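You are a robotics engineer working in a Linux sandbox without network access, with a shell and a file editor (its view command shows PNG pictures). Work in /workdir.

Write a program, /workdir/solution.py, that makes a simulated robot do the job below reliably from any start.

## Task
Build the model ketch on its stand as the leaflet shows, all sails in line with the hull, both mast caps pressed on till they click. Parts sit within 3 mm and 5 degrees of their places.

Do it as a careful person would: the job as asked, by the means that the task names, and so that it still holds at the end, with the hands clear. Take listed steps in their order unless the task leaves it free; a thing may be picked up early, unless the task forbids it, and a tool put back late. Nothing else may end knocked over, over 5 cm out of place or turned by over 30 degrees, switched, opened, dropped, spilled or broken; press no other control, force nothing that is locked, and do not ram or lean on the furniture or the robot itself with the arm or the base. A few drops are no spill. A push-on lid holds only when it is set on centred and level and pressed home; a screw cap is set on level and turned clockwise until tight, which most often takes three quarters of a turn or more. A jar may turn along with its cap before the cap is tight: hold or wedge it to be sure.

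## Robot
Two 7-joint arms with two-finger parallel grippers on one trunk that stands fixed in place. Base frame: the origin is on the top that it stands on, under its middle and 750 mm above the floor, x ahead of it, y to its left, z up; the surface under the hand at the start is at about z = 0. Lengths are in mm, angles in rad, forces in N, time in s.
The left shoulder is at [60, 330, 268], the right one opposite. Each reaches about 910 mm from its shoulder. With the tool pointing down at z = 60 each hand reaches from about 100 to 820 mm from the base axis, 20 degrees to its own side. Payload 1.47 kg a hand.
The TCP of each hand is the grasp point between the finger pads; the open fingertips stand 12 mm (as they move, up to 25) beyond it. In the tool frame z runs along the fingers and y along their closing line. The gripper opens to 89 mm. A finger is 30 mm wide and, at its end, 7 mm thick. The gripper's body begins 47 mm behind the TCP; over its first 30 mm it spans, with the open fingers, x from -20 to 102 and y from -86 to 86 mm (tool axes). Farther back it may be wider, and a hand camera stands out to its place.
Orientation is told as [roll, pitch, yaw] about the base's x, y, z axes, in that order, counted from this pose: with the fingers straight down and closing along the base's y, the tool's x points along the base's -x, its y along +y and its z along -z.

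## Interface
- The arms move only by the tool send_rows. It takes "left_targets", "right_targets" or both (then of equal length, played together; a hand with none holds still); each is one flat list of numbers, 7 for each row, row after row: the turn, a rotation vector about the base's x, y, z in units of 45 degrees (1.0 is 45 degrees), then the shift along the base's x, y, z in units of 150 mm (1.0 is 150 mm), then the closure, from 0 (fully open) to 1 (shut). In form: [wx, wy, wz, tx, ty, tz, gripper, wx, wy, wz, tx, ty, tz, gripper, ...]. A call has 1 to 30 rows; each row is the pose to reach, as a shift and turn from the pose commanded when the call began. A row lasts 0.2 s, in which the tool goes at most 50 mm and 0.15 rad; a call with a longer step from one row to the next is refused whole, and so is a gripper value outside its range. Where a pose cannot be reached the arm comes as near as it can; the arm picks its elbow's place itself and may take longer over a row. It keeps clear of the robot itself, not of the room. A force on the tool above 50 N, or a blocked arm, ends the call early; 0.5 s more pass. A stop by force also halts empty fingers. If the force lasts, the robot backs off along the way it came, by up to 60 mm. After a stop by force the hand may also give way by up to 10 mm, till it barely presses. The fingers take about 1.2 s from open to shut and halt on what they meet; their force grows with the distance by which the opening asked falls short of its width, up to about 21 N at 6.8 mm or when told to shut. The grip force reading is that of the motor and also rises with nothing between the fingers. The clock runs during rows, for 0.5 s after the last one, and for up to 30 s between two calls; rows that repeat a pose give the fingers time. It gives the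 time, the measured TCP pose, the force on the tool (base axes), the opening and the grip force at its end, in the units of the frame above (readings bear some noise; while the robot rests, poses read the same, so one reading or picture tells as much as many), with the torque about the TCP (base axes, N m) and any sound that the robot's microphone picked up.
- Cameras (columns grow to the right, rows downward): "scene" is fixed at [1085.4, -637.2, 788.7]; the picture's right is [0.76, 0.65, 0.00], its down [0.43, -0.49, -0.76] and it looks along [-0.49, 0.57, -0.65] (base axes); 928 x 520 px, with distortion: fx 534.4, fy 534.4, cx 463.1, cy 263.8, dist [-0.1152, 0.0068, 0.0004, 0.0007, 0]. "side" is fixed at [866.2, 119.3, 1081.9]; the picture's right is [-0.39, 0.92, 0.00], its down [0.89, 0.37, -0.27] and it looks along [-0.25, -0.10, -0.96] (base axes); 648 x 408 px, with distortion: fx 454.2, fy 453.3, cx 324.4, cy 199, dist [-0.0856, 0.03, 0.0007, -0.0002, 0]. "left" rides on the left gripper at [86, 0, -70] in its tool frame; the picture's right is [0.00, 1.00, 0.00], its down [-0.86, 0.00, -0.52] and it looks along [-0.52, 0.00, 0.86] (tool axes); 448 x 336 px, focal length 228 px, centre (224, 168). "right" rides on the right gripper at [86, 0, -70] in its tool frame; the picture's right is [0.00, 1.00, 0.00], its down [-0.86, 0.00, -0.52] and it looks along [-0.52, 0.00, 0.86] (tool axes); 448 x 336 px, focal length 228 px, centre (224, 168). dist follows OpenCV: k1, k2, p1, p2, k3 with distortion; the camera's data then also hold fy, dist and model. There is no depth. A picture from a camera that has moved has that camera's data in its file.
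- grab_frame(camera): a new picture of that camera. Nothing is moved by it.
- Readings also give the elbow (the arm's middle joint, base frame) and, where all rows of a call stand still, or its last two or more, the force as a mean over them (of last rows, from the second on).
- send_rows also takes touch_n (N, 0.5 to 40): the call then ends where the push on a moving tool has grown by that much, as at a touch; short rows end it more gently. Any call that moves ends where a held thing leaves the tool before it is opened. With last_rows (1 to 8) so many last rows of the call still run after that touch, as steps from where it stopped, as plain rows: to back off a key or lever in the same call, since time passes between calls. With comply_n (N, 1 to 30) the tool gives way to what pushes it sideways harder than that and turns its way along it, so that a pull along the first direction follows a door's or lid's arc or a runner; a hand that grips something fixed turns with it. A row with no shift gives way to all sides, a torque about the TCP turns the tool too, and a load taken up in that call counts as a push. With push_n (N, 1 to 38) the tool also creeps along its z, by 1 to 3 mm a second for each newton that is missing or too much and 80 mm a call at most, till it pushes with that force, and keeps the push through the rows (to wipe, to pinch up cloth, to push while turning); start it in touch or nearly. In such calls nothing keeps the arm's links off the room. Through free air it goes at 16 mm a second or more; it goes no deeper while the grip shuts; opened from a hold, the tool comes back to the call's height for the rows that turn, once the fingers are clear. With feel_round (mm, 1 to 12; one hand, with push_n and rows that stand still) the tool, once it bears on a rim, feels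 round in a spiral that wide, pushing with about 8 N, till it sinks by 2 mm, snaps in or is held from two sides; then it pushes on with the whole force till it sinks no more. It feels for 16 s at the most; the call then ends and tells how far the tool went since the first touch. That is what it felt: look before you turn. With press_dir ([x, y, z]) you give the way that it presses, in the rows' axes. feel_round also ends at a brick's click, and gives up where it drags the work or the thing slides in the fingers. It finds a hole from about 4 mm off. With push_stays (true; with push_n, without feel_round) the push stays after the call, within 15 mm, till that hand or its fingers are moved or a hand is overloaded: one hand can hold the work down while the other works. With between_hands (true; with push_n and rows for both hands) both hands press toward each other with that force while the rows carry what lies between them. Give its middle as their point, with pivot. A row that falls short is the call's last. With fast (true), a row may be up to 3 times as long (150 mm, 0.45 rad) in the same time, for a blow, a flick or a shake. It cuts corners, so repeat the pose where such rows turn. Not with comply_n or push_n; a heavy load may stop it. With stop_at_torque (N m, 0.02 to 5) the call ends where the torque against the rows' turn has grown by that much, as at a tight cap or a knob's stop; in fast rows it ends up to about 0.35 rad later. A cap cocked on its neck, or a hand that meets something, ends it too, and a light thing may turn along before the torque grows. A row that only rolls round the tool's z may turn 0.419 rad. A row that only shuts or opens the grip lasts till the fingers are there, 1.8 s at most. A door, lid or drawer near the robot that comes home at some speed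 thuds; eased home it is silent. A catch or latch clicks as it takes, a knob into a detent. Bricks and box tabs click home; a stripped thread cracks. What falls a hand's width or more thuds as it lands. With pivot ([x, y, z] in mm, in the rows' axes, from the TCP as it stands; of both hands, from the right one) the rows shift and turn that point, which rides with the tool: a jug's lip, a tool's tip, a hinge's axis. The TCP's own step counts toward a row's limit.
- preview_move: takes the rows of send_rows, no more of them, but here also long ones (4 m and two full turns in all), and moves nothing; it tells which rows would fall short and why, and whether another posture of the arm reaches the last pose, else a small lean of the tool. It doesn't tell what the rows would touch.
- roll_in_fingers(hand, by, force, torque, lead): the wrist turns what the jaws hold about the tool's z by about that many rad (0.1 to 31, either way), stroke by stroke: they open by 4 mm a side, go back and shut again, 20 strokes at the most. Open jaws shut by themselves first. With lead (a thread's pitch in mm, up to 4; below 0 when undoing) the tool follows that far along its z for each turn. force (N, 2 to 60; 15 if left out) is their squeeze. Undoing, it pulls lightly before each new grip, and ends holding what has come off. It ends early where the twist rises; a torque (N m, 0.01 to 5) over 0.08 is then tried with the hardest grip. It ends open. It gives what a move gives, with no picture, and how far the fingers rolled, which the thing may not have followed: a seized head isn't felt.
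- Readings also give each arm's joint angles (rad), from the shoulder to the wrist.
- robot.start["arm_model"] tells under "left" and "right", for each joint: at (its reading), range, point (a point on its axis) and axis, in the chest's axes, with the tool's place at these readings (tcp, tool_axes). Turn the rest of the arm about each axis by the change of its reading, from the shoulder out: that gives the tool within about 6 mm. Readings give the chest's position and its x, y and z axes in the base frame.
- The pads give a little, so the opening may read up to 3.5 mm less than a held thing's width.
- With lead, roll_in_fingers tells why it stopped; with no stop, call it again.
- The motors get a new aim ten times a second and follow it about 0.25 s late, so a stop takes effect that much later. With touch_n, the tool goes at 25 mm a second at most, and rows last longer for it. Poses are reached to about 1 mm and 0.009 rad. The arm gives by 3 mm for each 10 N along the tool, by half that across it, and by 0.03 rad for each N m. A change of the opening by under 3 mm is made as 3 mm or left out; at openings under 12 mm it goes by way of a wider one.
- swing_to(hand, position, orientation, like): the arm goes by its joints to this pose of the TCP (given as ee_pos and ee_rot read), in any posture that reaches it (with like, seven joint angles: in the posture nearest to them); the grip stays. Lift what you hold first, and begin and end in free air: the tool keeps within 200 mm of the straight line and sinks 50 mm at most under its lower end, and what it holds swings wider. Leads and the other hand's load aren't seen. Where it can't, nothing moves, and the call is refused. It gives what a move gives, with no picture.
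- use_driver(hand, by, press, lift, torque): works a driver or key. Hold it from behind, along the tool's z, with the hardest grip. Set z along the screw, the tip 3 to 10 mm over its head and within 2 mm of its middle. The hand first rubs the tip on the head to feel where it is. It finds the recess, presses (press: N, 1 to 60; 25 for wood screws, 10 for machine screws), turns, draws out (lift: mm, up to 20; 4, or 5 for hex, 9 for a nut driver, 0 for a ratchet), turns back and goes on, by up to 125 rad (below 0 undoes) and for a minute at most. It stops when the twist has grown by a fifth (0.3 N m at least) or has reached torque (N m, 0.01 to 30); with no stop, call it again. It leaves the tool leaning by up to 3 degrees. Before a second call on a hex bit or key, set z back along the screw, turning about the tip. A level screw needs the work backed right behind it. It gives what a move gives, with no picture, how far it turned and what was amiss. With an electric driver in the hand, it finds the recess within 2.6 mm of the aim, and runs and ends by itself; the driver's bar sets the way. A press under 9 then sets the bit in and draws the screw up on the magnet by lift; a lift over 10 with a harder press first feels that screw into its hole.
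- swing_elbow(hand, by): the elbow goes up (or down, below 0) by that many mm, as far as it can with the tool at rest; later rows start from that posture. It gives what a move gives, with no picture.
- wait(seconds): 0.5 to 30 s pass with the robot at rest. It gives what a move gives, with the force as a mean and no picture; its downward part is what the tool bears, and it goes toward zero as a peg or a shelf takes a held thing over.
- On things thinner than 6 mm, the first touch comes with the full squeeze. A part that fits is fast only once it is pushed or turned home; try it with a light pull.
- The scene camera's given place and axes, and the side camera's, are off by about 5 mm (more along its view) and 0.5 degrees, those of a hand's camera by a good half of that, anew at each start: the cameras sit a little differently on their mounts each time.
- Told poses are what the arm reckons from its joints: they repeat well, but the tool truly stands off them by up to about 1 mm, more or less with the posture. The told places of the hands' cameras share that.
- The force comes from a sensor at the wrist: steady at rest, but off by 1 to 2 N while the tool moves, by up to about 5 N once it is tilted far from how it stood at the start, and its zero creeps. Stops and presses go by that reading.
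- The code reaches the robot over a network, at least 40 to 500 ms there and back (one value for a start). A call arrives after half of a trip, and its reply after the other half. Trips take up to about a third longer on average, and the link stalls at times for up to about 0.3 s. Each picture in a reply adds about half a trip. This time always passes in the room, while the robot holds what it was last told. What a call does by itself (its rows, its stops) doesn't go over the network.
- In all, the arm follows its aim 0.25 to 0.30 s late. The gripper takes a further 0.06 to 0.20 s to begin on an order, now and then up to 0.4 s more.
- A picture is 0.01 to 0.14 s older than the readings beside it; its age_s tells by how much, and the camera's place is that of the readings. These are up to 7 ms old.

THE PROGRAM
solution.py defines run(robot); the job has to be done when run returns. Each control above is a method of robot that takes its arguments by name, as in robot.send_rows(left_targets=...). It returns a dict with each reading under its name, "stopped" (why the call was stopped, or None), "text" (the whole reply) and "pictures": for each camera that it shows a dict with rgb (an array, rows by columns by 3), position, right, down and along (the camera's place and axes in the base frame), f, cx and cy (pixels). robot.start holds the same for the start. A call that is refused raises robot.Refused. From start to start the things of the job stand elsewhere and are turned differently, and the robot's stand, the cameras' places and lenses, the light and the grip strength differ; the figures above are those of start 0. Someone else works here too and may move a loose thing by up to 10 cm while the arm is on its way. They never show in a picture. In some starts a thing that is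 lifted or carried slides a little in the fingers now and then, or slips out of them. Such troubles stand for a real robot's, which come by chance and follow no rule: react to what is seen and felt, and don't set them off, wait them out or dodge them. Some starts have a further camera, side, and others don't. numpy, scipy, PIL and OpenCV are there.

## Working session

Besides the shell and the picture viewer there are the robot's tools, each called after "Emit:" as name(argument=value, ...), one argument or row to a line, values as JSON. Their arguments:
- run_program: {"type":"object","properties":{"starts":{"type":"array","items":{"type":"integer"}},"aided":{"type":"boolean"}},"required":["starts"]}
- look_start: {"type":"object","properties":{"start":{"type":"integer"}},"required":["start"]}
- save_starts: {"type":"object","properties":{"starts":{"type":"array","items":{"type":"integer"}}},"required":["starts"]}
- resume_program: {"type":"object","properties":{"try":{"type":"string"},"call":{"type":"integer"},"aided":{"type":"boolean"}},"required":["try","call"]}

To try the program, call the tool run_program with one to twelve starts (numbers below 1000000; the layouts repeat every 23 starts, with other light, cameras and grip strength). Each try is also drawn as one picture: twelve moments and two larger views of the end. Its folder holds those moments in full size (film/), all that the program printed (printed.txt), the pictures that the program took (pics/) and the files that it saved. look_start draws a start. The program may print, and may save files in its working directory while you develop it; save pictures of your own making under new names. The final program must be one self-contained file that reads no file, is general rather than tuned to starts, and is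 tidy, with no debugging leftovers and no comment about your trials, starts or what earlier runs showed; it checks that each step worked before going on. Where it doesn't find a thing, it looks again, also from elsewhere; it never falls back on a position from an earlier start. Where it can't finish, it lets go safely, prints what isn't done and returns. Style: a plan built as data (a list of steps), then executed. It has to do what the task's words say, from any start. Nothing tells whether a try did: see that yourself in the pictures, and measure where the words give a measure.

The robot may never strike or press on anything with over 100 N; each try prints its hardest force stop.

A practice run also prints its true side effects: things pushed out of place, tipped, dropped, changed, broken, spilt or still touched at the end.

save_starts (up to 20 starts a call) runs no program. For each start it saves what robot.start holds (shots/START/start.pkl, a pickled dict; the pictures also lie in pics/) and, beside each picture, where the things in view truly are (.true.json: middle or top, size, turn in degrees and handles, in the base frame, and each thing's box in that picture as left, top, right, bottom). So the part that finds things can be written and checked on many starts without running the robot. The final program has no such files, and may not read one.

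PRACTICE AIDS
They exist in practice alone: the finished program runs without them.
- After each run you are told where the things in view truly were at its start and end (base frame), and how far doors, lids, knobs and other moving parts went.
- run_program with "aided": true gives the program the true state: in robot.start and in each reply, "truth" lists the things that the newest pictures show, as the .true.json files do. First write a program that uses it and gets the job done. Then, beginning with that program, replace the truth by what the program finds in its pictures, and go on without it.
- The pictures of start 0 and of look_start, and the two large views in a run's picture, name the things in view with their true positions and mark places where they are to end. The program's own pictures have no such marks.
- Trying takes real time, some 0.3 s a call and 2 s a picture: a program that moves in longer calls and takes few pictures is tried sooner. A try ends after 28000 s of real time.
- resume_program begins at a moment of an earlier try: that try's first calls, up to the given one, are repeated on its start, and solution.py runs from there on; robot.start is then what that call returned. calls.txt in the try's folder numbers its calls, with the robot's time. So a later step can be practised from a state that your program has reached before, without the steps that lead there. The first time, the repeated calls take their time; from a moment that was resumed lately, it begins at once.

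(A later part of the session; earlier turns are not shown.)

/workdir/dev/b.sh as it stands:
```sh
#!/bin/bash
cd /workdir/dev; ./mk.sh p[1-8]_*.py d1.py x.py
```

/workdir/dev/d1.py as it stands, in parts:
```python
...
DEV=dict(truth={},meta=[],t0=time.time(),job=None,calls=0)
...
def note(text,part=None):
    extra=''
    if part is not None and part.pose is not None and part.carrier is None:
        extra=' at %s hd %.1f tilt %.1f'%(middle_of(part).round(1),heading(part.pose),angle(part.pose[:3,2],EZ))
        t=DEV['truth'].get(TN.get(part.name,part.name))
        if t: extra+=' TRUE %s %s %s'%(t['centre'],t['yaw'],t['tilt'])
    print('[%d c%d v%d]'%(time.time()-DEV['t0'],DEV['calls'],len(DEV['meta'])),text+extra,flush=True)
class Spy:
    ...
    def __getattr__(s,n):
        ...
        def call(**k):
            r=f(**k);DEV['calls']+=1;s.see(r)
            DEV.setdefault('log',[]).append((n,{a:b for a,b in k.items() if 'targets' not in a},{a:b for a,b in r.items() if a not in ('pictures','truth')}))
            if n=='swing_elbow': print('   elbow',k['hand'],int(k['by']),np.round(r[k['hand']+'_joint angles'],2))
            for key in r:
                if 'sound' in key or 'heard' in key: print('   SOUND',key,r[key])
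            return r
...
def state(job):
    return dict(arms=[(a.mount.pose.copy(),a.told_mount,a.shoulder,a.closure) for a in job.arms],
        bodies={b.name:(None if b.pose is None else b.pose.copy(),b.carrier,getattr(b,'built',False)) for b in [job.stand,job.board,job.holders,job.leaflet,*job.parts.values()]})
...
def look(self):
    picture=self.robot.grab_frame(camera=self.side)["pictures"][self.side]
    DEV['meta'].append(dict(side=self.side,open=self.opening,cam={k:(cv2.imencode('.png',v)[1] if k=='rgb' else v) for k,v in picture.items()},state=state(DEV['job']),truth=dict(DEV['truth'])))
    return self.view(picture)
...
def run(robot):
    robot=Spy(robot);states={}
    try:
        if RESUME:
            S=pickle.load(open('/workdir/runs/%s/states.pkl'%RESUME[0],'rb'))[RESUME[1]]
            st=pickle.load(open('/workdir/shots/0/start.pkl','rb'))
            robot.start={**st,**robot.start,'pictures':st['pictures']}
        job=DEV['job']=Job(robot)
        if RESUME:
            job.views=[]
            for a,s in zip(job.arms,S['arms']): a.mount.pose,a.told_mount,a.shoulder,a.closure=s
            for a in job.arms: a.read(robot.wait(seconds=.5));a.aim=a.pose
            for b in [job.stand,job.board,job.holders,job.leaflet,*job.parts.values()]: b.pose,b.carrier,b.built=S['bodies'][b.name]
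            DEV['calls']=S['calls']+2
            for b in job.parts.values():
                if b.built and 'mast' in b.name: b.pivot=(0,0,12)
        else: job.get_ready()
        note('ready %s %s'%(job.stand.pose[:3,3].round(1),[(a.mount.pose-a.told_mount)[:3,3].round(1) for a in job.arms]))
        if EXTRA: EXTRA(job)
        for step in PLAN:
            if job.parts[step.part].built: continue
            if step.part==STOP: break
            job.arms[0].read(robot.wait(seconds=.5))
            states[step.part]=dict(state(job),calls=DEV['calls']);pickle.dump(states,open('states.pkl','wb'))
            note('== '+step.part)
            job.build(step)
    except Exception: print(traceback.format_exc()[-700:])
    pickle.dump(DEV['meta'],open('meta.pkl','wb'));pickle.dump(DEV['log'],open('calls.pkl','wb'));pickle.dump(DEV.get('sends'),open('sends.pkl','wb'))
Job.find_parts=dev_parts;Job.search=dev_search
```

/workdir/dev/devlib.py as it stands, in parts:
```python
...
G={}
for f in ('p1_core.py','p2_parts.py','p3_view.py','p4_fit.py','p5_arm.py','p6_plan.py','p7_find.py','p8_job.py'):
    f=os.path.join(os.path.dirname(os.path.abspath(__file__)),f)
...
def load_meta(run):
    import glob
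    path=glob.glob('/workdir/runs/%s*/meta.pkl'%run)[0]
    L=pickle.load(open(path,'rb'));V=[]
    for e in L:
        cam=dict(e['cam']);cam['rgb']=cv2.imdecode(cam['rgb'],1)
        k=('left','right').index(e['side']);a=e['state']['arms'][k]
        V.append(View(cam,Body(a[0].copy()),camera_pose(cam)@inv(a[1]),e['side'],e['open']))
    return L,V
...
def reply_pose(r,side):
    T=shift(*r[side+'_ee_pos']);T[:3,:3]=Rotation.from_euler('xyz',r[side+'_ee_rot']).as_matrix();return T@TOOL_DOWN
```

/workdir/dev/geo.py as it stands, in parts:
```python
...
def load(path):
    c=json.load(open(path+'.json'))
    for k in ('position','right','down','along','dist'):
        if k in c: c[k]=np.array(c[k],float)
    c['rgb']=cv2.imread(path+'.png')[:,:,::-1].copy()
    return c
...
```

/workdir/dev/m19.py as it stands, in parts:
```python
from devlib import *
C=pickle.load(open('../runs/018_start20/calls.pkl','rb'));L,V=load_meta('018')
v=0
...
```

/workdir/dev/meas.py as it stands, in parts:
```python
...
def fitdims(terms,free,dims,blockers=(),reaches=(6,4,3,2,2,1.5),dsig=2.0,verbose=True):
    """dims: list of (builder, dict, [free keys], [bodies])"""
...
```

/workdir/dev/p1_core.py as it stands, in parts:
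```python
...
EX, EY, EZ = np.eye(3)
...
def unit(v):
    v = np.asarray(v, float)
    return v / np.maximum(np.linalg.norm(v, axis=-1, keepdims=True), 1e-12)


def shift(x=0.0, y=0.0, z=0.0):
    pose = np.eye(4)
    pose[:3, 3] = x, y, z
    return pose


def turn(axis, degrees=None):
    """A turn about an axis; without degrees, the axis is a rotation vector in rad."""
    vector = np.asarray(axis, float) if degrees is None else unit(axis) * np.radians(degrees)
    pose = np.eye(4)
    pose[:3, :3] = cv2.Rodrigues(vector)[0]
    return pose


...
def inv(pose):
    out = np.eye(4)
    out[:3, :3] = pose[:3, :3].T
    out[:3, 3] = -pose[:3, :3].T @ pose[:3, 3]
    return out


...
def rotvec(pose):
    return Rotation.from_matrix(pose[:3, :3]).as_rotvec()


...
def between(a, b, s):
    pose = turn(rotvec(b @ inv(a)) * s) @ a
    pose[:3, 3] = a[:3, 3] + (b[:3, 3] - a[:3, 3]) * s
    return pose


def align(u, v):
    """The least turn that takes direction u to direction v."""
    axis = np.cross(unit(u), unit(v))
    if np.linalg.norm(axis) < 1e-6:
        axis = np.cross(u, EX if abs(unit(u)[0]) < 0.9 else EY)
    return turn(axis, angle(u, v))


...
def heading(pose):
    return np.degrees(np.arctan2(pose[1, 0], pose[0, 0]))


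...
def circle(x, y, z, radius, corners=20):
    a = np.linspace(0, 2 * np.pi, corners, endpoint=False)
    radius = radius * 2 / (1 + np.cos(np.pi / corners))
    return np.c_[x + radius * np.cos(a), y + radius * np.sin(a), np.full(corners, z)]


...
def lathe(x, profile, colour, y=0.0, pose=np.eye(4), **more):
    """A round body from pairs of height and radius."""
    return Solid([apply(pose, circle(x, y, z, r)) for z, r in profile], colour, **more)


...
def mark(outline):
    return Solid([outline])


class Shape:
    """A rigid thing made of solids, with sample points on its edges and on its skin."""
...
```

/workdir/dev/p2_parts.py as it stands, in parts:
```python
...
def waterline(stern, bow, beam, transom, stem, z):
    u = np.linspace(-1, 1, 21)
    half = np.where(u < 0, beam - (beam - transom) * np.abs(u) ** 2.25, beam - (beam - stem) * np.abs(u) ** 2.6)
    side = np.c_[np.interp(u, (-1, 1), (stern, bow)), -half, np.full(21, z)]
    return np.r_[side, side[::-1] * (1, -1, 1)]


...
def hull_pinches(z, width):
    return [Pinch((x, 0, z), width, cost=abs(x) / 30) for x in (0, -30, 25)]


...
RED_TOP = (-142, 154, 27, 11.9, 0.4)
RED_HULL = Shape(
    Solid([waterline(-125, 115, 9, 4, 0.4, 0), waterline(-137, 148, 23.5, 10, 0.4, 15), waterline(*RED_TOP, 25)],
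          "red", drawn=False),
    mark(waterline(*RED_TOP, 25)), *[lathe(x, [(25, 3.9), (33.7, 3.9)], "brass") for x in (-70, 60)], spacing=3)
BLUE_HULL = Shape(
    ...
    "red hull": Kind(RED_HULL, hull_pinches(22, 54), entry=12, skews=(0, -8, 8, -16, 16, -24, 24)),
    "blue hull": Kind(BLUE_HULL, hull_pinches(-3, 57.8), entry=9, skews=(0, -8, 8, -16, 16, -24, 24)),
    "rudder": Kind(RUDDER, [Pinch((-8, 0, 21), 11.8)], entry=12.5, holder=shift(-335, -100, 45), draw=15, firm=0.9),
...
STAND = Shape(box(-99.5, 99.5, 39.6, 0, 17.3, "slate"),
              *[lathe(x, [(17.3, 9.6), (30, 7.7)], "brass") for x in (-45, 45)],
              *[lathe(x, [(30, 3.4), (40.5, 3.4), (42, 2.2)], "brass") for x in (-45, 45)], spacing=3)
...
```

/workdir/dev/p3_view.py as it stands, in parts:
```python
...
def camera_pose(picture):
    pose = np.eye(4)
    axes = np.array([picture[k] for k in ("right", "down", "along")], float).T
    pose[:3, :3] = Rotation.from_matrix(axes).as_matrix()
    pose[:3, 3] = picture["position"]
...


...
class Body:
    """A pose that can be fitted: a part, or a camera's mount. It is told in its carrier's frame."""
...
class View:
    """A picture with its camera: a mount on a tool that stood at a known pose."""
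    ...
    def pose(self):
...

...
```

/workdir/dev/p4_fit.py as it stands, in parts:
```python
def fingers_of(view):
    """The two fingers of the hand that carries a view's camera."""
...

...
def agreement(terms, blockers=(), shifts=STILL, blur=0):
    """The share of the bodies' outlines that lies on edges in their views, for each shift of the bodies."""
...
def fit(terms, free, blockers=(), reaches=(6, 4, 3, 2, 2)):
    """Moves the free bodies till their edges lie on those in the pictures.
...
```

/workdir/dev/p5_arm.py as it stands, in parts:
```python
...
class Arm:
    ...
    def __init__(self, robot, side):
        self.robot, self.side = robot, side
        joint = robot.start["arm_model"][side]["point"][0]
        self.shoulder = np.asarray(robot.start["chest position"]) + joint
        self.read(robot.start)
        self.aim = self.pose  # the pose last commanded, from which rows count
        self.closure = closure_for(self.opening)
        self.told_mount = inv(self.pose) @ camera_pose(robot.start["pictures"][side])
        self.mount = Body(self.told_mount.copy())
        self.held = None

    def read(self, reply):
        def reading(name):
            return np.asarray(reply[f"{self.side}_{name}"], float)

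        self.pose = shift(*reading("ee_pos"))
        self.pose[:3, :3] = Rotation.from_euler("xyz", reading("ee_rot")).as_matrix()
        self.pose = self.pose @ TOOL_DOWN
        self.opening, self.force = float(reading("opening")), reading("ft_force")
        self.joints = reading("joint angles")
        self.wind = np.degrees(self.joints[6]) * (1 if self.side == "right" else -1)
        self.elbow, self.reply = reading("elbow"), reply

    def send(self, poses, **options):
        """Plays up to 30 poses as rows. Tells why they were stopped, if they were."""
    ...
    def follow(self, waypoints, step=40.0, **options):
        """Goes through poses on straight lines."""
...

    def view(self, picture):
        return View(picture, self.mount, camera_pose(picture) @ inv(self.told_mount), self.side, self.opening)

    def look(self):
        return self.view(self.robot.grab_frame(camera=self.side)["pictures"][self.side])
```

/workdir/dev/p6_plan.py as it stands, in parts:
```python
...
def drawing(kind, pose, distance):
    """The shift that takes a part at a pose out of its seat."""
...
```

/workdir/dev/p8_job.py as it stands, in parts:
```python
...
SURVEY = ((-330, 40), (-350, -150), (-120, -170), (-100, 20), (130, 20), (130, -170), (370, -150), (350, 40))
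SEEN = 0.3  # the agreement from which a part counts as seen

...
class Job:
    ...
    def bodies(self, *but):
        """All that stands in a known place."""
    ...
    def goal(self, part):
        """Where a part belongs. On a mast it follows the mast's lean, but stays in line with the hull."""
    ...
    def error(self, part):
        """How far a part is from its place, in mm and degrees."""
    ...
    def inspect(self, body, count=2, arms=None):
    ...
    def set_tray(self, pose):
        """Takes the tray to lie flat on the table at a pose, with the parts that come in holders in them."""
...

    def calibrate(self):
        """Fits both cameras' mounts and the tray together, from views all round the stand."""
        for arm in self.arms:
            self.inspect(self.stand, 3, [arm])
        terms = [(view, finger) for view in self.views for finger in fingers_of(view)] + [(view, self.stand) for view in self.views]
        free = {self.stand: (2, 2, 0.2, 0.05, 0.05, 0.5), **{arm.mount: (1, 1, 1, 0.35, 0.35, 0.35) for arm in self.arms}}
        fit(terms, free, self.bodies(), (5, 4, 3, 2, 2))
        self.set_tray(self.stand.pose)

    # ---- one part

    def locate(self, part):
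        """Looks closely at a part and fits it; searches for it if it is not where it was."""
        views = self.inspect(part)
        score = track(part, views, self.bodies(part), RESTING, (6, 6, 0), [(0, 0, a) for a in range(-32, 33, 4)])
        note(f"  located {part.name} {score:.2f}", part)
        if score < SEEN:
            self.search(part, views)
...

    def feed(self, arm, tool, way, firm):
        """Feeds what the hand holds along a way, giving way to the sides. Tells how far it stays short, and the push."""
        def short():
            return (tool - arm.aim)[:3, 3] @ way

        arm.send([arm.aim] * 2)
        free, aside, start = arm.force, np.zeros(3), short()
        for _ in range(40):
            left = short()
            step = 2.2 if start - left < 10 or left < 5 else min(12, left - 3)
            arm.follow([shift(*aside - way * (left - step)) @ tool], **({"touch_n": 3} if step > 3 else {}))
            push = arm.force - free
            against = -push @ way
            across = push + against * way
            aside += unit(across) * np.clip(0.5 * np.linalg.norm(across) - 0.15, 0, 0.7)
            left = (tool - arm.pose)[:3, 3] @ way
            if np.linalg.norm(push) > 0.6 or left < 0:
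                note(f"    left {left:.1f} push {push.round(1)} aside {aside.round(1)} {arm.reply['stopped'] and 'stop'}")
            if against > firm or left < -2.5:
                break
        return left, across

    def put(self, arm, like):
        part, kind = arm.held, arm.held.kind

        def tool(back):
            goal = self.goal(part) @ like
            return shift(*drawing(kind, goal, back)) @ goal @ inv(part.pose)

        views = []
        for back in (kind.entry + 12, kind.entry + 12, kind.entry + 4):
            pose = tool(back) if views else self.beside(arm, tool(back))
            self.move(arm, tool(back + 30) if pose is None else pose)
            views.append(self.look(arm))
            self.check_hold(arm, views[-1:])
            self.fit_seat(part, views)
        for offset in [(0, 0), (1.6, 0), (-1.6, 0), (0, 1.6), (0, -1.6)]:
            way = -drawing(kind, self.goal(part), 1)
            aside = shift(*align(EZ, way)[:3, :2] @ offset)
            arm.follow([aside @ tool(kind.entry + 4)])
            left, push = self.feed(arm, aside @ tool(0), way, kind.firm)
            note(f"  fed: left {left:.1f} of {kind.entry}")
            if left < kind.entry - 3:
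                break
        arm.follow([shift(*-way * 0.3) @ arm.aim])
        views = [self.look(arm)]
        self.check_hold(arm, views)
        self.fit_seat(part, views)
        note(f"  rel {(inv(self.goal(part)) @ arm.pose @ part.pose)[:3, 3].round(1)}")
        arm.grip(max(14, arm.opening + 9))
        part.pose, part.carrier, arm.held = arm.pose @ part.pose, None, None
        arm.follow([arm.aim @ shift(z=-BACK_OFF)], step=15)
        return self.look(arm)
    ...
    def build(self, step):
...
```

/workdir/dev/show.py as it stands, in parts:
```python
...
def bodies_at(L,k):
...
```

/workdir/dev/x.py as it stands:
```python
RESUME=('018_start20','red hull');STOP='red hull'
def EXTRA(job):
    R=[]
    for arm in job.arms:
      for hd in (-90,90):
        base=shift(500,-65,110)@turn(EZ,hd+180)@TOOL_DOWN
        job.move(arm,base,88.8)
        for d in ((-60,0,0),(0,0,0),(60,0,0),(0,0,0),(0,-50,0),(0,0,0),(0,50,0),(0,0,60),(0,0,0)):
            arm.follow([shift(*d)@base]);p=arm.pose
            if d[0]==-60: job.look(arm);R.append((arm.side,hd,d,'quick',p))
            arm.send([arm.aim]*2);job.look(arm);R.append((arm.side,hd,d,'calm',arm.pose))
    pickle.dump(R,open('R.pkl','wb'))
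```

```bash
cd /workdir/dev; cat > m20.py <<'E'
from show import *
L,V=load_meta('019');R=pickle.load(open('../runs/019_start20/R.pkl','rb'))
for k,(s,hd,d,how,P) in enumerate(R):
    v=V[k];b=Body(shift(500,-65,11)@turn(EZ,90),STAND,'stand')
    sp=fit([(v,b)],{b:(2,2,2,.05,.05,.5)},())
    c=(P@inv(v.tool)@b.pose)
    print(k,s[0],hd,d,how,'pic',b.pose[:3,3]-(500,-65,11),'%.2f'%heading(b.pose),'| ee',c[:3,3]-(500,-65,11),'%.2f'%heading(c),'| diff',(v.tool-P)[:3,3],'%.2f'%agreement([(v,b)])[0])
E
python m20.py
```

```text
0 l -90 (-60, 0, 0) quick pic [-0.52 -2.66  0.36] 89.57 | ee [ 0.23 -1.05  0.2 ] 89.55 | diff [-0.8  -1.72  0.13] 0.62
1 l -90 (-60, 0, 0) calm pic [-0.48 -2.71  0.36] 89.58 | ee [ 0.17 -1.08  0.21] 89.55 | diff [-0.7  -1.73  0.12] 0.62
2 l -90 (0, 0, 0) calm pic [-0.59 -2.58  0.74] 89.53 | ee [ 0.06 -1.2   0.58] 89.51 | diff [-0.7  -1.5   0.16] 0.76
3 l -90 (60, 0, 0) calm pic [-0.66 -2.28  0.34] 89.58 | ee [ 0.17 -0.56  0.19] 89.58 | diff [-0.73 -1.87  0.09] 0.65
4 l -90 (0, 0, 0) calm pic [-0.48 -2.66  0.91] 89.52 | ee [ 0.12 -1.1   0.54] 89.58 | diff [-0.66 -1.69  0.37] 0.76
5 l -90 (0, -50, 0) calm pic [-0.18 -2.15  0.93] 89.51 | ee [ 0.56 -0.89  0.7 ] 89.58 | diff [-0.71 -1.39  0.17] 0.68
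6 l -90 (0, 0, 0) calm pic [-0.67 -2.38  0.88] 89.53 | ee [ 0.15 -1.18  0.53] 89.58 | diff [-0.87 -1.31  0.35] 0.76
7 l -90 (0, 50, 0) calm pic [-0.75 -2.4   1.12] 89.53 | ee [-0.04 -1.04  0.82] 89.58 | diff [-0.69 -1.49  0.37] 0.71
8 l -90 (0, 0, 60) calm pic [-0.28 -1.18  1.23] 89.54 | ee [0.17 0.17 0.91] 89.54 | diff [-0.42 -1.65  0.32] 0.69
9 l -90 (0, 0, 0) calm pic [-0.52 -2.66  0.83] 89.51 | ee [ 0.27 -1.34  0.7 ] 89.53 | diff [-0.79 -1.53  0.14] 0.76
10 l 90 (-60, 0, 0) quick pic [ 0.81 -2.84  0.8 ] 89.63 | ee [ 0.31 -2.15  0.86] 89.65 | diff [ 0.75 -0.6   0.09] 0.64
11 l 90 (-60, 0, 0) calm pic [ 1.52 -2.7   0.95] 89.66 | ee [ 0.44 -2.    0.89] 89.71 | diff [ 1.1  -0.59  0.07] 0.65
12 l 90 (0, 0, 0) calm pic [ 1.23 -1.99  1.46] 89.52 | ee [ 0.28 -1.42  1.43] 89.53 | diff [ 1.06 -0.6   0.03] 0.75
13 l 90 (60, 0, 0) calm pic [ 0.69 -1.94  0.22] 89.46 | ee [-0.29 -1.36 -0.07] 89.47 | diff [ 1.07 -0.52  0.24] 0.70
14 l 90 (0, 0, 0) calm pic [ 1.28 -2.02  1.39] 89.51 | ee [ 0.25 -1.48  1.27] 89.54 | diff [ 1.13 -0.59  0.12] 0.75
15 l 90 (0, -50, 0) calm pic [ 1.39 -2.03  1.38] 89.52 | ee [ 0.35 -1.58  1.24] 89.56 | diff [ 1.11 -0.49  0.12] 0.74
16 l 90 (0, 0, 0) calm pic [ 1.17 -2.01  1.52] 89.51 | ee [ 0.13 -1.5   1.42] 89.53 | diff [ 1.15 -0.57  0.1 ] 0.76
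17 l 90 (0, 50, 0) calm pic [ 1.04 -2.35  1.22] 89.47 | ee [ 0.13 -1.85  1.16] 89.47 | diff [ 1.05 -0.57  0.1 ] 0.67
18 l 90 (0, 0, 60) calm pic [ 1.41 -1.99  2.24] 89.52 | ee [ 0.61 -1.43  2.15] 89.51 | diff [ 0.98 -0.67  0.09] 0.71
19 l 90 (0, 0, 0) calm pic [ 1.35 -1.92  1.5 ] 89.52 | ee [ 0.26 -1.25  1.28] 89.52 | diff [ 1.18 -0.7   0.23] 0.75
20 r -90 (-60, 0, 0) quick pic [-0.41  0.73 -1.21] 89.99 | ee [ 0.44  0.68 -1.37] 89.90 | diff [-0.74 -0.23  0.22] 0.64
21 r -90 (-60, 0, 0) calm pic [-0.36  0.78 -1.2 ] 89.95 | ee [ 0.49  0.63 -1.47] 89.96 | diff [-0.91 -0.12  0.23] 0.64
22 r -90 (0, 0, 0) calm pic [-0.81 -0.08  0.21] 89.98 | ee [ 0.01 -0.49 -0.2 ] 89.95 | diff [-0.71  0.17  0.42] 0.74
23 r -90 (60, 0, 0) calm pic [-0.79  0.08 -0.76] 90.00 | ee [-0.44 -0.19 -0.94] 89.96 | diff [-0.47 -0.04  0.25] 0.61
24 r -90 (0, 0, 0) calm pic [-0.7  -0.33  0.22] 89.98 | ee [-0.13 -0.42 -0.03] 90.01 | diff [-0.61 -0.24  0.25] 0.70
25 r -90 (0, -50, 0) calm pic [-0.61 -0.07 -0.1 ] 89.99 | ee [-0.21 -0.13 -0.39] 90.01 | diff [-0.5  -0.26  0.13] 0.68
26 r -90 (0, 0, 0) calm pic [-0.87  0.75 -0.31] 89.95 | ee [-0.2   0.73 -0.62] 89.96 | diff [-0.72 -0.27  0.31] 0.70
27 r -90 (0, 50, 0) calm pic [-0.54 -0.21  0.43] 89.96 | ee [ 0.12 -0.43  0.06] 89.95 | diff [-0.67 -0.07  0.52] 0.70
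28 r -90 (0, 0, 60) calm pic [-0.65  1.33  0.51] 89.94 | ee [0.11 1.34 0.  ] 89.89 | diff [-0.69 -0.29  0.5 ] 0.68
29 r -90 (0, 0, 0) calm pic [-0.65 -0.49  0.29] 89.96 | ee [ 0.17 -0.38 -0.01] 89.90 | diff [-0.69 -0.39  0.3 ] 0.74
30 r 90 (-60, 0, 0) quick pic [ 0.39 -0.75 -0.49] 90.10 | ee [-0.04 -0.04 -0.56] 90.05 | diff [ 0.53 -0.61  0.13] 0.59
31 r 90 (-60, 0, 0) calm pic [ 0.32 -1.05 -0.67] 90.08 | ee [-0.05 -0.37 -0.77] 90.00 | diff [ 0.43 -0.61  0.14] 0.64
32 r 90 (0, 0, 0) calm pic [0.1  0.05 0.64] 89.97 | ee [-0.16  0.65  0.54] 90.02 | diff [ 0.39 -0.49  0.1 ] 0.73
33 r 90 (60, 0, 0) calm pic [-0.19 -1.06 -0.36] 89.89 | ee [-0.59 -0.44 -0.71] 89.93 | diff [ 0.51 -0.57  0.28] 0.67
34 r 90 (0, 0, 0) calm pic [ 0.22 -0.81  0.24] 89.98 | ee [-0.2  -0.05  0.06] 89.92 | diff [ 0.58 -0.67  0.18] 0.75
35 r 90 (0, -50, 0) calm pic [ 0.1  -0.58  0.3 ] 89.97 | ee [-0.32  0.3   0.06] 90.01 | diff [ 0.5  -0.78  0.29] 0.73
36 r 90 (0, 0, 0) calm pic [ 0.17 -0.6   0.42] 90.00 | ee [-0.23  0.15  0.24] 90.03 | diff [ 0.52 -0.66  0.17] 0.70
37 r 90 (0, 50, 0) calm pic [ 0.02 -1.35  0.29] 89.95 | ee [-0.29 -0.57  0.14] 90.01 | diff [ 0.48 -0.68  0.09] 0.69
38 r 90 (0, 0, 60) calm pic [-0.11 -0.62  1.06] 89.96 | ee [-0.22  0.07  0.89] 90.00 | diff [ 0.37 -0.56  0.17] 0.72
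39 r 90 (0, 0, 0) calm pic [ 0.34 -0.12  0.64] 90.00 | ee [-0.33  0.34  0.36] 90.04 | diff [ 0.8  -0.37  0.28] 0.73
```

```bash
cd /workdir/dev
cat > m21.py <<'E'
from meas import *
from show import *
L,V=load_meta('018')
def mk(d): return Shape(RED_HULL.solids[0],mark(waterline(*RED_TOP, 25)),*[lathe(x, [(25, d['r']), (d['h1'], d['r']),(d['h2'],d['r2'])], "brass") for x in (d['a'], d['b'])],*[mark(circle(x,0,d['h2'],d['r2'])) for x in (d['a'], d['b'])], spacing=1.5)
D=dict(r=3.9,h1=33,h2=35,r2=2.8,a=-70,b=60)
T=[];F={};bs=[]
for k in (14,15,16,17,18,23,24,30):
    B=bodies_at(L,k+1);b=B['red hull'];b=Body(b.pose if b.carrier is None else V[k].tool@b.pose,mk(D),'r');fit([(V[k],b)],{b:(2,2,2,1,1,1)})
    if k!=30: T.append((V[k],b));F[b]=(1,1,1,.5,.5,.5);bs.append(b)
fitdims(T,F,[(mk,D,list(D),bs)],(),(2,2,1.5,1.5),verbose=False);print(D)
E
python m21.py
python - <<'E'
s=open('p5_arm.py').read()
s=s.replace('''        self.told_mount = inv(self.pose) @ camera_pose(robot.start["pictures"][side])
        self.mount = Body(self.told_mount.copy())
''','''        self.mount = Body(inv(self.pose) @ camera_pose(robot.start["pictures"][side]))
''')
s=s.replace('''    def view(self, picture):
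        return View(picture, self.mount, camera_pose(picture) @ inv(self.told_mount), self.side, self.opening)

    def look(self):
''','''    def settle(self):
        self.send([self.aim] * 2)

    def view(self, picture):
        return View(picture, self.mount, self.pose, self.side, self.opening)

    def look(self):
        self.settle()
''')
open('p5_arm.py','w').write(s)
s=open('d1.py').read()
s=s.replace("(a.mount.pose.copy(),a.told_mount,a.shoulder,a.closure)","(a.mount.pose.copy(),DEV['told'][a.side],a.shoulder,a.closure)")
s=s.replace('''def look(self):
''','''def look(self):
    self.settle()
''').replace("dict(side=self.side,open=self.opening,","dict(side=self.side,tool=self.pose,open=self.opening,")
s=s.replace("        job=DEV['job']=Job(robot)\n","        job=DEV['job']=Job(robot);DEV['told']={a.side:a.mount.pose.copy() for a in job.arms}\n")
s=s.replace("a.mount.pose,a.told_mount,a.shoulder,a.closure=s","a.mount.pose,DEV['told'][a.side],a.shoulder,a.closure=s")
s=s.replace("[(a.mount.pose-a.told_mount)[:3,3].round(1) for a in job.arms]","[np.r_[(a.mount.pose-DEV['told'][a.side])[:3,3],np.degrees(rotvec(a.mount.pose@inv(DEV['told'][a.side])))].round(2) for a in job.arms]")
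open('d1.py','w').write(s)
s=open('devlib.py').read()
s=s.replace("camera_pose(cam)@inv(a[1]),e['side']","e['tool'] if 'tool' in e else camera_pose(cam)@inv(a[1]),e['side']")
open('devlib.py','w').write(s)
E
cat > m22.py <<'E'
from show import *
# calibration variants on run 018 with ee poses
L,V=load_meta('018');C=pickle.load(open('../runs/018_start20/calls.pkl','rb'));v=0
for k,(n,o,r) in enumerate(C):
    if n=='grab_frame' and o['camera']!='scene':
        V[v].tool=reply_pose(C[k-1][2],o['camera']);v+=1
L2,V2=load_meta('019');R=pickle.load(open('../runs/019_start20/R.pkl','rb'))
for v,r in zip(V2,R): v.tool=r[4]
B=bodies_at(L,14)
for i,s in enumerate(('left','right')):
  for name,vs in (('calib',V[:14]),('exp',V2),('both',V[:14]+V2)):
    told=L[0]['state']['arms'][i][1];m=Body(L[14]['state']['arms'][i][0].copy());vs=[v for v in vs if v.side==s]
    for v in vs: v.mount=m
    st=Body(shift(500,-65,11)@turn(EZ,90),STAND,'stand')
    terms=[(v,f) for v in vs for f in fingers_of(v)]+[(v,st) for v in vs]
    sp=fit(terms,{st:(2,2,1,.1,.1,.5),m:(1,1,1,.35,.35,.35)},[B['holders']],(4,3,2,2,2))
    print(s,name,len(vs),'mount',(m.pose-told)[:3,3],np.degrees(rotvec(m.pose@inv(told))),'stand',st.pose[:3,3]-(500,-65,11),'%.2f'%heading(st.pose),sp[m])
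E
python m22.py
```

```text
{'r': 4.002578419760232, 'h1': 33.57925822250585, 'h2': 35.10093767914775, 'r2': 2.5144371087721957, 'a': -70.06567152844306, 'b': 59.70488731892971}
left calib 5 mount [-1.64  0.81 -0.37] [ 0.02  0.37 -0.18] stand [ 0.22 -1.21  0.82] 89.63 [0.07 0.13 0.08 0.03 0.04 0.06]
left exp 20 mount [-1.69  0.65  0.18] [ 0.04  0.2  -0.27] stand [ 0.25 -1.44  0.58] 89.69 [0.03 0.06 0.04 0.01 0.02 0.02]
left both 25 mount [-1.72  0.6   0.09] [ 0.03  0.25 -0.29] stand [ 0.26 -1.42  0.59] 89.70 [0.02 0.05 0.03 0.01 0.01 0.02]
right calib 9 mount [ 1.37  1.9  -1.3 ] [-0.01 -0.21 -0.05] stand [ 0.06 -0.03 -0.31] 89.95 [0.05 0.07 0.07 0.02 0.02 0.03]
right exp 20 mount [ 1.01  2.12 -1.17] [ 0.02 -0.16  0.04] stand [-0.19 -0.23 -0.36] 89.94 [0.03 0.05 0.04 0.01 0.01 0.02]
right both 29 mount [ 1.08  2.09 -1.15] [ 0.02 -0.18  0.03] stand [-0.17 -0.21 -0.37] 89.95 [0.02 0.04 0.03 0.01 0.01 0.02]
```

```bash
cd /workdir/dev; python - <<'E'
s=open('p2_parts.py').read()
s=s.replace('*[lathe(x, [(25, 3.9), (33.7, 3.9)], "brass") for x in (-70, 60)], spacing=3)','*[lathe(x, [(25, 4), (33.6, 4), (35, 2.5)], "brass") for x in (-70, 60)], spacing=3)')
s=s.replace("hull_pinches(-3, 57.8), entry=9,","hull_pinches(-3, 57.8), entry=10,")
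open('p2_parts.py','w').write(s)
s=open('p5_arm.py').read()
s=s.replace('''        self.read(robot.start)
        self.aim''','''        self.offset = np.zeros(3)  # what its told places lack
        self.read(robot.start)
        self.aim''')
s=s.replace('shift(*reading("ee_pos"))','shift(*reading("ee_pos") + self.offset)')
open('p5_arm.py','w').write(s)
s=open('p8_job.py').read()
i=s.index("    def calibrate(self):");j=s.index("    # ---- one part")
s=s[:i]+'''    def calibrate(self):
        """Fits each camera's mount from views all round the stand, and brings both arms to agree on where that is."""
        stands = []
        for arm in self.arms:
            self.inspect(self.stand, 4, [arm])
            views, stand = [view for view in self.views if view.side == arm.side], Body(self.stand.pose, STAND)
            terms = [(view, body) for view in views for body in [stand, *fingers_of(view)]]
            fit(terms, {stand: (2, 2, 1, 0.1, 0.1, 0.5), arm.mount: (1, 1, 1, 0.35, 0.35, 0.35)}, self.bodies(self.stand), (5, 4, 3, 2, 2))
            stands.append(stand.pose)
        self.set_tray(between(*stands, 0.5))
        for arm, stand in zip(self.arms, stands):
            arm.offset = (self.stand.pose - stand)[:3, 3]
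            arm.pose = arm.aim = shift(*arm.offset) @ arm.pose
            note(f"offset {arm.offset.round(1)}")

'''+s[j:]
i=s.index("    def feed(self, arm, tool, way, firm):");j=s.index("    def put(self, arm, like):")
s=s[:i]+'''    def feed(self, arm, tool, way, kind):
        """Feeds what the hand holds to a pose along a way. It gives way to the sides, and feels round where it is stopped."""
        arm.settle()
        free, aside, left = arm.force, np.zeros(3), (tool - arm.aim)[:3, 3] @ way
        probes = iter(PROBES @ align(EZ, way)[:3, :2].T)
        for _ in range(60):
            step = 2.0 if left > kind.entry - 5 or left < 5 else min(12, left - 3)
            arm.follow([shift(*aside - way * (left - step)) @ tool], **({"touch_n": 3} if step > 3 else {}))
            against = (free - arm.force) @ way
            across = arm.force - free + against * way
            sideways = np.linalg.norm(across)
            left = (tool - arm.pose)[:3, 3] @ way
            if sideways > 0.5 or against > 0.5 or left < 0:
                note(f"    left {left:.1f} against {against:.1f} across {across.round(1)} aside {aside.round(1)} {arm.reply['stopped'] and 'stop'}")
            if left < (1.3 if against > kind.firm else -2):
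                return True
            if against <= kind.firm:
                aside += unit(across) * np.clip(0.5 * sideways - 0.15, 0, 0.7)
                continue
            aside = aside + 0.9 * unit(across) if sideways > 0.3 + 0.12 * against else next(probes, None)
            if aside is None or np.linalg.norm(aside) > 5:
                return False
            left += 1
            arm.follow([shift(*-way * (1 + 0.3 * against)) @ arm.aim, shift(*aside - way * left) @ tool])
        return False

'''+s[j:]
i=s.index("        for offset in [(0, 0), (1.6, 0)");j=s.index("        arm.follow([shift(*-way * 0.3) @ arm.aim])")
s=s[:i]+'''        way = -drawing(kind, self.goal(part), 1)
        arm.follow([tool(kind.entry + 2)])
        note(f"  fed {self.feed(arm, tool(0), way, kind)}")
'''+s[j:]
s=s.replace('SEEN = 0.3','PROBES = np.array([(r * np.cos(a), r * np.sin(a)) for r, n in ((1.5, 4), (2.8, 8)) for a in np.arange(n) * 2 * np.pi / n])\nSEEN = 0.3')
open('p8_job.py','w').write(s)
s=open('d1.py').read()
s=s.replace("a.shoulder,a.closure) for a in job.arms]","a.shoulder,a.closure,a.offset) for a in job.arms]").replace("a.shoulder,a.closure=s","a.shoulder,a.closure,a.offset=s")
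s=s.replace("            if n=='swing_elbow': print('   elbow',k['hand'],int(k['by']),np.round(r[k['hand']+'_joint angles'],2))\n","")
s=s.replace("            job.build(step)\n","            job.build(step)\n            if job.error(job.parts[step.part])[0]>6: break\n")
open('d1.py','w').write(s)
E
printf "RESUME=None;STOP='main cap'\n" > x.py; ./b.sh
```

```text
(no output)
```

Emit:
run_program(
  starts=[16],
  aided=true,
)

```text
start 16: the program ran to its end; ended at 407 s after 283 calls; force stops 0; side effects: none; picture: runs/020_start16/film.png
truly, at the start (base frame, mm): red lower hull middle [675.0, -280.0, 28.0], turned 90.0 degrees; blue upper hull middle [707.0, 187.0, 34.0], turned -88.0 degrees; rudder middle [600.0, -402.0, 49.0], turned 90.0 degrees; bowsprit middle [600.0, 259.0, 25.0], turned -90.0 degrees; deck cabin middle [516.0, -489.0, 20.0], turned -37.0 degrees; lifebuoy middle [612.0, -191.0, 15.0], turned -163.0 degrees; water cask middle [549.0, 111.0, 21.0], turned 111.0 degrees; dinghy middle [610.0, 73.0, 19.0], turned -114.0 degrees; fore hatch middle [657.0, -60.0, 18.0], turned -164.0 degrees; long mast middle [525.0, 345.0, 109.0], turned 90.0 degrees; short mast middle [525.0, -445.0, 71.0], turned 90.0 degrees; large sail middle [410.0, -346.0, 75.0], turned 90.0 degrees; topsail middle [410.0, 306.0, 42.0], turned 90.0 degrees; small sail middle [495.0, -349.0, 63.0], turned 90.0 degrees; foresail middle [490.0, 238.0, 84.0], turned 90.0 degrees; mast cap middle [626.0, 399.0, 7.0], turned -87.0 degrees
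truly, at the end (base frame, mm): red lower hull middle [501.0, -59.0, 58.0], turned 90.0 degrees; blue upper hull middle [501.0, -59.0, 88.0], turned 90.0 degrees; rudder middle [501.0, -210.0, 78.0], turned 90.0 degrees; bowsprit middle [600.0, 260.0, 25.0], turned -30.0 degrees; deck cabin middle [516.0, -489.0, 20.0], turned -37.0 degrees; lifebuoy middle [612.0, -191.0, 15.0], turned -163.0 degrees; water cask middle [549.0, 111.0, 21.0], turned 111.0 degrees; dinghy middle [610.0, 73.0, 19.0], turned -114.0 degrees; fore hatch middle [657.0, -60.0, 18.0], turned -164.0 degrees; long mast middle [525.0, 345.0, 109.0], turned 90.0 degrees; short mast middle [525.0, -445.0, 71.0], turned 90.0 degrees; large sail middle [410.0, -346.0, 75.0], turned 90.0 degrees; topsail middle [410.0, 306.0, 41.0], turned 90.0 degrees; small sail middle [495.0, -349.0, 62.0], turned 90.0 degrees; foresail middle [490.0, 239.0, 84.0], turned 90.0 degrees; mast cap middle [626.0, 399.0, 7.0], turned -87.0 degrees
 c219 v40]   plan right cost 3.7 tilt 3 grasp [-8.   0.  41.9] z [ 0.  0. -1.] x [-1.  0.  0.] open 29.8
[175 c222 v41]   hover 0.68 at [ 599.7 -402.    48.6] hd 89.9 tilt 3.0 TRUE [600.0, -402.0, 49.0] 90.0 3
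[177 c226 v42]   around at [ 599.7 -402.    48.8] hd 90.0 tilt 3.2 TRUE [600.0, -402.0, 49.0] 90.0 3
[178 c227 v42]   gripped 11.9 force [ 0.   0.2 -0.2]
[179 c230 v43]   held 0.64 opening 11.9 moved [0.1 0.1 0.1] [-0.2  0.5  0.2] force [ 0.2  0.1 -0.1]
[184 c235 v44]   held 0.63 opening 11.9 moved [ 0.   0.1 -0.1] [-0.   0.1 -0.2] force [ 0.3  0.2 -0.3]
[184 c235 v44]   seat 0.61 moved [ 0.3 -0.3  0.7] [-0.1 -0.   0.1]
[186 c238 v45]   held 0.60 opening 11.9 moved [ 0.1  0.2 -0.1] [-0.7  0.2  0.4] force [-0.1  0.2  0. ]
[186 c238 v45]   seat 0.50 moved [ 0. -0.  0.] [ 0.1  0.1 -0. ]
[189 c241 v46]   held 0.59 opening 11.9 moved [ 0.1  0.  -0.1] [-0.1  0.1 -0. ] force [ 0.  -0.1 -0.2]
[189 c241 v46]   seat 0.47 moved [ 0.1  0.1 -0.1] [0.1 0.1 0. ]
[193 c244 v46]     left 13.7 against 2.4 across [-0.8 -1.9  0. ] aside [0. 0. 0.] None
[194 c246 v46]     left 13.1 against 1.7 across [-0.  -0.8 -0. ] aside [-0.4 -0.8  0. ] None
[196 c248 v46]     left 12.3 against 1.3 across [ 0.7  0.  -0. ] aside [-0.4 -1.7  0. ] None
[198 c250 v46]     left 11.3 against 0.7 across [-0.   0.7  0. ] aside [ 0.5 -1.7 -0. ] None
[199 c251 v46]     left 8.9 against 0.1 across [ 0.2  0.7 -0. ] aside [ 0.5 -1.5 -0. ] None
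[202 c254 v46]     left 0.9 against 0.7 across [-0.2  0.   0. ] aside [ 0.5 -1.3 -0. ] None
[203 c255 v46]     left -0.2 against 2.4 across [ 0.5 -1.7 -0. ] aside [ 0.5 -1.3 -0. ] None
[203 c255 v46]   fed True
[205 c258 v47]   held 0.62 opening 11.9 moved [ 0.1 -0.  -0.1] [ 0.1  0.1 -0.1] force [ 0.4 -1.   1.7]
[205 c258 v47]   seat 0.49 moved [ 0.5 -1.  -1.5] [ 0.8 -0.  -0.1]
[205 c258 v47]   rel [-0.4  0.1  0.8]
[211 c266 v49]   seat 0.63 moved [0.2 1.1 1.2] [-0.7  0.5  0.1]
[211 c266 v49]   placed 0.65 error [0.6 3.1] rel [-0.4  0.4  0.6] at [ 500.6 -209.8   78.3] hd 90.0 tilt 2.8 TRUE [501.0, -210.0, 78.0] 90.0 3
[211 c267 v49] == bowsprit
[221 c283 v51]   located bowsprit 0.67 at [599.8 259.2  25.3] hd 90.1 tilt 0.5 TRUE [600.0, 260.0, 25.0] -30.0 90
Traceback (most recent call last):
  File "solution.py", line 1497, in run
    job.build(step)
    ~~~~~~~~~^^^^^^
  File "solution.py", line 1391, in build
    transfer = self.choose(part)
  File "solution.py", line 1253, in choose
    raise Setback("no grasp serves")
<run_path>.Setback: no grasp serves
```

```bash
cd /workdir; cut -c1-150 runs/020_start16/printed.txt | sed -n 1,52p
```

```text
[8 c8 v0] tray 0.50 [496.9 -46.8  10.5]
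[9 c8 v0] leaflet 0.48 [ 3.163e+02 -7.690e+01  2.000e-01]
[66 c78 v16] offset [0.  0.2 0.1]
[66 c78 v16] offset [-0.  -0.2  0.1]
[67 c78 v16] leaflet 0.49 [317.5 -90.3   1.4]
[67 c78 v16] ready [499.2 -65.4  11. ] [array([-0.79,  1.4 ,  0.56,  0.4 ,  0.03, -0.11]), array([ 2.42,  1.81, -2.83, -0.43, -0.12,  0.07])]
[68 c79 v16] == red hull
[73 c87 v18]   located red hull 0.83 at [ 674.5 -278.7   27.3] hd 90.0 tilt 0.1 TRUE [675.0, -280.0, 28.0] 90.0 0
[74 c87 v18]   plan right cost 0.0 tilt 0 grasp [ 0.   0.  27.9] z [ 0.  0. -1.] x [-1.  0.  0.] open 72
[81 c95 v19]   hover 0.88 at [ 674.6 -278.9   27.6] hd 90.0 tilt 0.1 TRUE [675.0, -280.0, 28.0] 90.0 0
[83 c99 v20]   around at [ 674.6 -279.    27.7] hd 90.0 tilt 0.0 TRUE [675.0, -280.0, 28.0] 90.0 0
[84 c100 v20]   gripped 53.7 force [-0.1  0.5 -0.1]
[86 c103 v21]   held 0.85 opening 53.7 moved [-0.1  0.1  0.1] [ 0. -0. -0.] force [ 0.1 -0.2 -1.2]
[92 c110 v22]   held 0.84 opening 53.7 moved [ 0.1 -0.1 -0.1] [0.2 0.1 0. ] force [-0.2  0.3 -0.9]
[92 c110 v22]   seat 0.72 moved [-0.1 -0.1  0.5] [-0.2  0.1 -0. ]
[94 c113 v23]   held 0.83 opening 53.7 moved [-0.   0.   0.1] [-0.3 -0.   0. ] force [ 0.   0.3 -1.2]
[94 c113 v23]   seat 0.67 moved [0. 0. 0.] [0.  0.1 0. ]
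[95 c116 v24]   held 0.83 opening 53.7 moved [ 0.  0. -0.] [-0.1  0.1 -0. ] force [-0.1  0.3 -0.9]
[96 c116 v24]   seat 0.69 moved [ 0.3 -0.  -0.5] [ 0.2 -0.1  0.1]
[97 c119 v24]     left 11.9 against 0.2 across [ 0.4  0.4 -0. ] aside [0. 0. 0.] None
[98 c121 v24]     left 8.1 against -0.1 across [ 0.8 -0.3 -0. ] aside [ 0.1  0.1 -0. ] None
[99 c122 v24]     left 5.9 against 0.2 across [ 0.6  0.2 -0. ] aside [ 0.4  0.  -0. ] None
[101 c124 v24]     left 1.0 against -0.3 across [ 0.4  0.5 -0. ] aside [ 0.6  0.1 -0. ] None
[102 c125 v24]     left -0.9 against 1.3 across [-2.   0.5  0. ] aside [ 0.7  0.3 -0. ] None
[103 c126 v24]     left -1.0 against 5.2 across [-2.8 -0.7  0. ] aside [0.  0.4 0. ] None
[103 c126 v24]   fed True
[106 c129 v25]   held 0.84 opening 53.7 moved [ 0.1  0.  -0.2] [ 0.1  0.2 -0. ] force [-1.7 -0.2  2.5]
[106 c129 v25]   seat 0.76 moved [ 0.2 -0.  -0.1] [-0.1 -0.  -0.1]
[106 c129 v25]   rel [ 0.3 -0.3 -0.7]
[111 c136 v27]   seat 0.70 moved [-0.1 -0.3  0.5] [-0.1 -0.1  0.1]
[111 c136 v27]   placed 0.85 error [1.2 1.2] rel [ 0.9 -0.7 -0.6] at [499.9 -58.9  58.2] hd 90.0 tilt 1.1 TRUE [500.0, -59.0, 58.0] 90.0 0
[112 c137 v27] == blue hull
[123 c153 v29]   located blue hull 0.58 at [706.7 186.9  34. ] hd -88.3 tilt 0.8 TRUE [707.0, 187.0, 34.0] -88.0 0
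[123 c153 v29]   plan left cost 0.0 tilt 1 grasp [0.  0.  6.2] z [ 0.  0. -1.] x [-1.  0.  0.] open 75.8
[131 c161 v30]   hover 0.66 at [706.9 187.   34. ] hd -88.3 tilt 0.4 TRUE [707.0, 187.0, 34.0] -88.0 0
[134 c165 v31]   around at [706.9 187.   34. ] hd -88.3 tilt 0.2 TRUE [707.0, 187.0, 34.0] -88.0 0
[135 c166 v31]   gripped 57.5 force [ 0.4  0.3 -0.4]
[137 c169 v32]   held 0.66 opening 57.5 moved [-0.  0. -0.] [-0.   0.1 -0. ] force [ 0.2  0.3 -2.1]
[145 c178 v33]   held 0.72 opening 57.5 moved [0. 0. 0.] [ 0.1 -0.  -0.1] force [ 0.1  0.1 -2.2]
[145 c178 v33]   seat 0.80 moved [-0.2 -0.4 -0.8] [ 0.2  0.2 -0.1]
[146 c181 v34]   held 0.68 opening 57.5 moved [-0. -0.  0.] [-0.1 -0.1  0. ] force [-0.1 -0.1 -2. ]
[147 c181 v34]   seat 0.81 moved [ 0.4  0.  -0.4] [0.1 0.2 0.1]
[148 c184 v35]   held 0.68 opening 57.5 moved [ 0. -0.  0.] [0. 0. 0.] force [-0.1  0.2 -2.3]
[149 c184 v35]   seat 0.82 moved [ 0.3  0.  -0.3] [0.1 0.2 0.1]
[151 c188 v35]     left 9.6 against 2.7 across [-0.4  1.  -0. ] aside [0. 0. 0.] None
[154 c192 v35]     left 4.2 against -0.2 across [-0.1 -0.5 -0. ] aside [-0.3  0.9 -0. ] None
[155 c193 v35]     left 1.5 against 0.0 across [ 0.1 -0.7 -0. ] aside [-0.4  0.8 -0. ] None
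[156 c194 v35]     left 0.8 against 3.7 across [-0.7  0.4 -0. ] aside [-0.3  0.6 -0. ] None
[156 c194 v35]   fed True
[159 c197 v36]   held 0.68 opening 57.5 moved [-0. -0. -0.] [ 0.1 -0.1  0. ] force [ 0.  -0.3  2. ]
[159 c197 v36]   seat 0.00 moved [0. 0. 0.] [0. 0. 0.]
[159 c197 v36]   rel [0.6 0.5 0.9]
```

```bash
cd /workdir; cut -c1-150 runs/020_start16/printed.txt | sed -n 53,57p; cd dev; cat t4.py; cat t10.py | head -20
```

```text
[164 c205 v38]   seat 0.64 moved [-1.2  0.2  0.3] [-0.1 -0.  -0.1]
[164 c205 v38]   placed 0.61 error [1.1 1.2] rel [ 0.4 -0.9  0.4] at [499.5 -60.5  88. ] hd 90.1 tilt 0.7 TRUE [500.0, -59.0, 88.0] 90.0 0
[165 c206 v38] == rudder
[172 c219 v40]   located rudder 0.68 at [ 599.7 -402.    48.6] hd 89.6 tilt 2.9 TRUE [600.0, -402.0, 49.0] 90.0 3
[173 c219 v40]   plan right cost 3.7 tilt 3 grasp [-8.   0.  41.9] z [ 0.  0. -1.] x [-1.  0.  0.] open 29.8
from devlib import *
import time,glob
exec(open('d1.py').read())
for s in map(int,sys.argv[1:]):
    class R:
        start=pickle.load(open(f'../shots/{s}/start.pkl','rb'))
    job=Job(R());DEV['truth']={}
    for f in glob.glob(f'../shots/{s}/pics/*.true.json'):
        for t in json.load(open(f))['things']: DEV['truth'][t['name']]=t
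    dev_tray(job);dev_parts(job);out=[];t0=time.time()
    for step in PLAN[:-1]:
        p=job.parts[step.part]
        if p.pose is None: out.append(p.name[:5]+':?')
        else:
          c=apply(p.pose,p.shape.corners);p.pose=shift(z=max(0,(ground(job.board.pose,c)-c[:,2]).max()))@p.pose if p.kind.holder is None else p.pose
          try:
            tr=job.choose(p); out.append('%s:%s%.0f'%(p.name[:5],tr.arm.side[0].upper(),tr.cost))
          except Setback: out.append(p.name[:5]+':XX')
        p.pose=job.goal(p)
    print(s,job.stand.pose[:2,3],' '.join(out),'%.0fs'%(time.time()-t0),flush=True)
from devlib import *
import glob,time
def truth_of(s):
    T={}
    for f in glob.glob(f'../shots/{s}/pics/*.true.json'):
        for t in json.load(open(f))['things']: T[t['name']]=t
    return T
def stand_of(s):
    m=truth_of(s)['long mast']['centre']
    return shift(round((m[0]+25)/50)*50-50,round((m[1]-395)/50)*50-15,11)@turn(EZ,90)
TRAY=Shape(*BOARD.solids,*STAND.solids,spacing=6)
def sweep(body,views,poses,reach,step,blur,keep):
    shifts=grid(reach,step);tried=[]
    for body.pose in poses:
        sc=agreement([(v,body) for v in views],(),shifts,blur);tried.append((sc.max(),shift(*shifts[sc.argmax()])@body.pose))
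    return [p for _,p in sorted(tried,key=first)[-keep:]]
if __name__=='__main__':
  for s in sorted(int(x) for x in os.listdir('../shots')):
    st=pickle.load(open(f'../shots/{s}/start.pkl','rb'));P=stand_of(s);t0=time.time()
    vs=[View(st['pictures'][c],Body(camera_pose(st['pictures'][c]))) for c in ('scene',) if c in st['pictures']]
```

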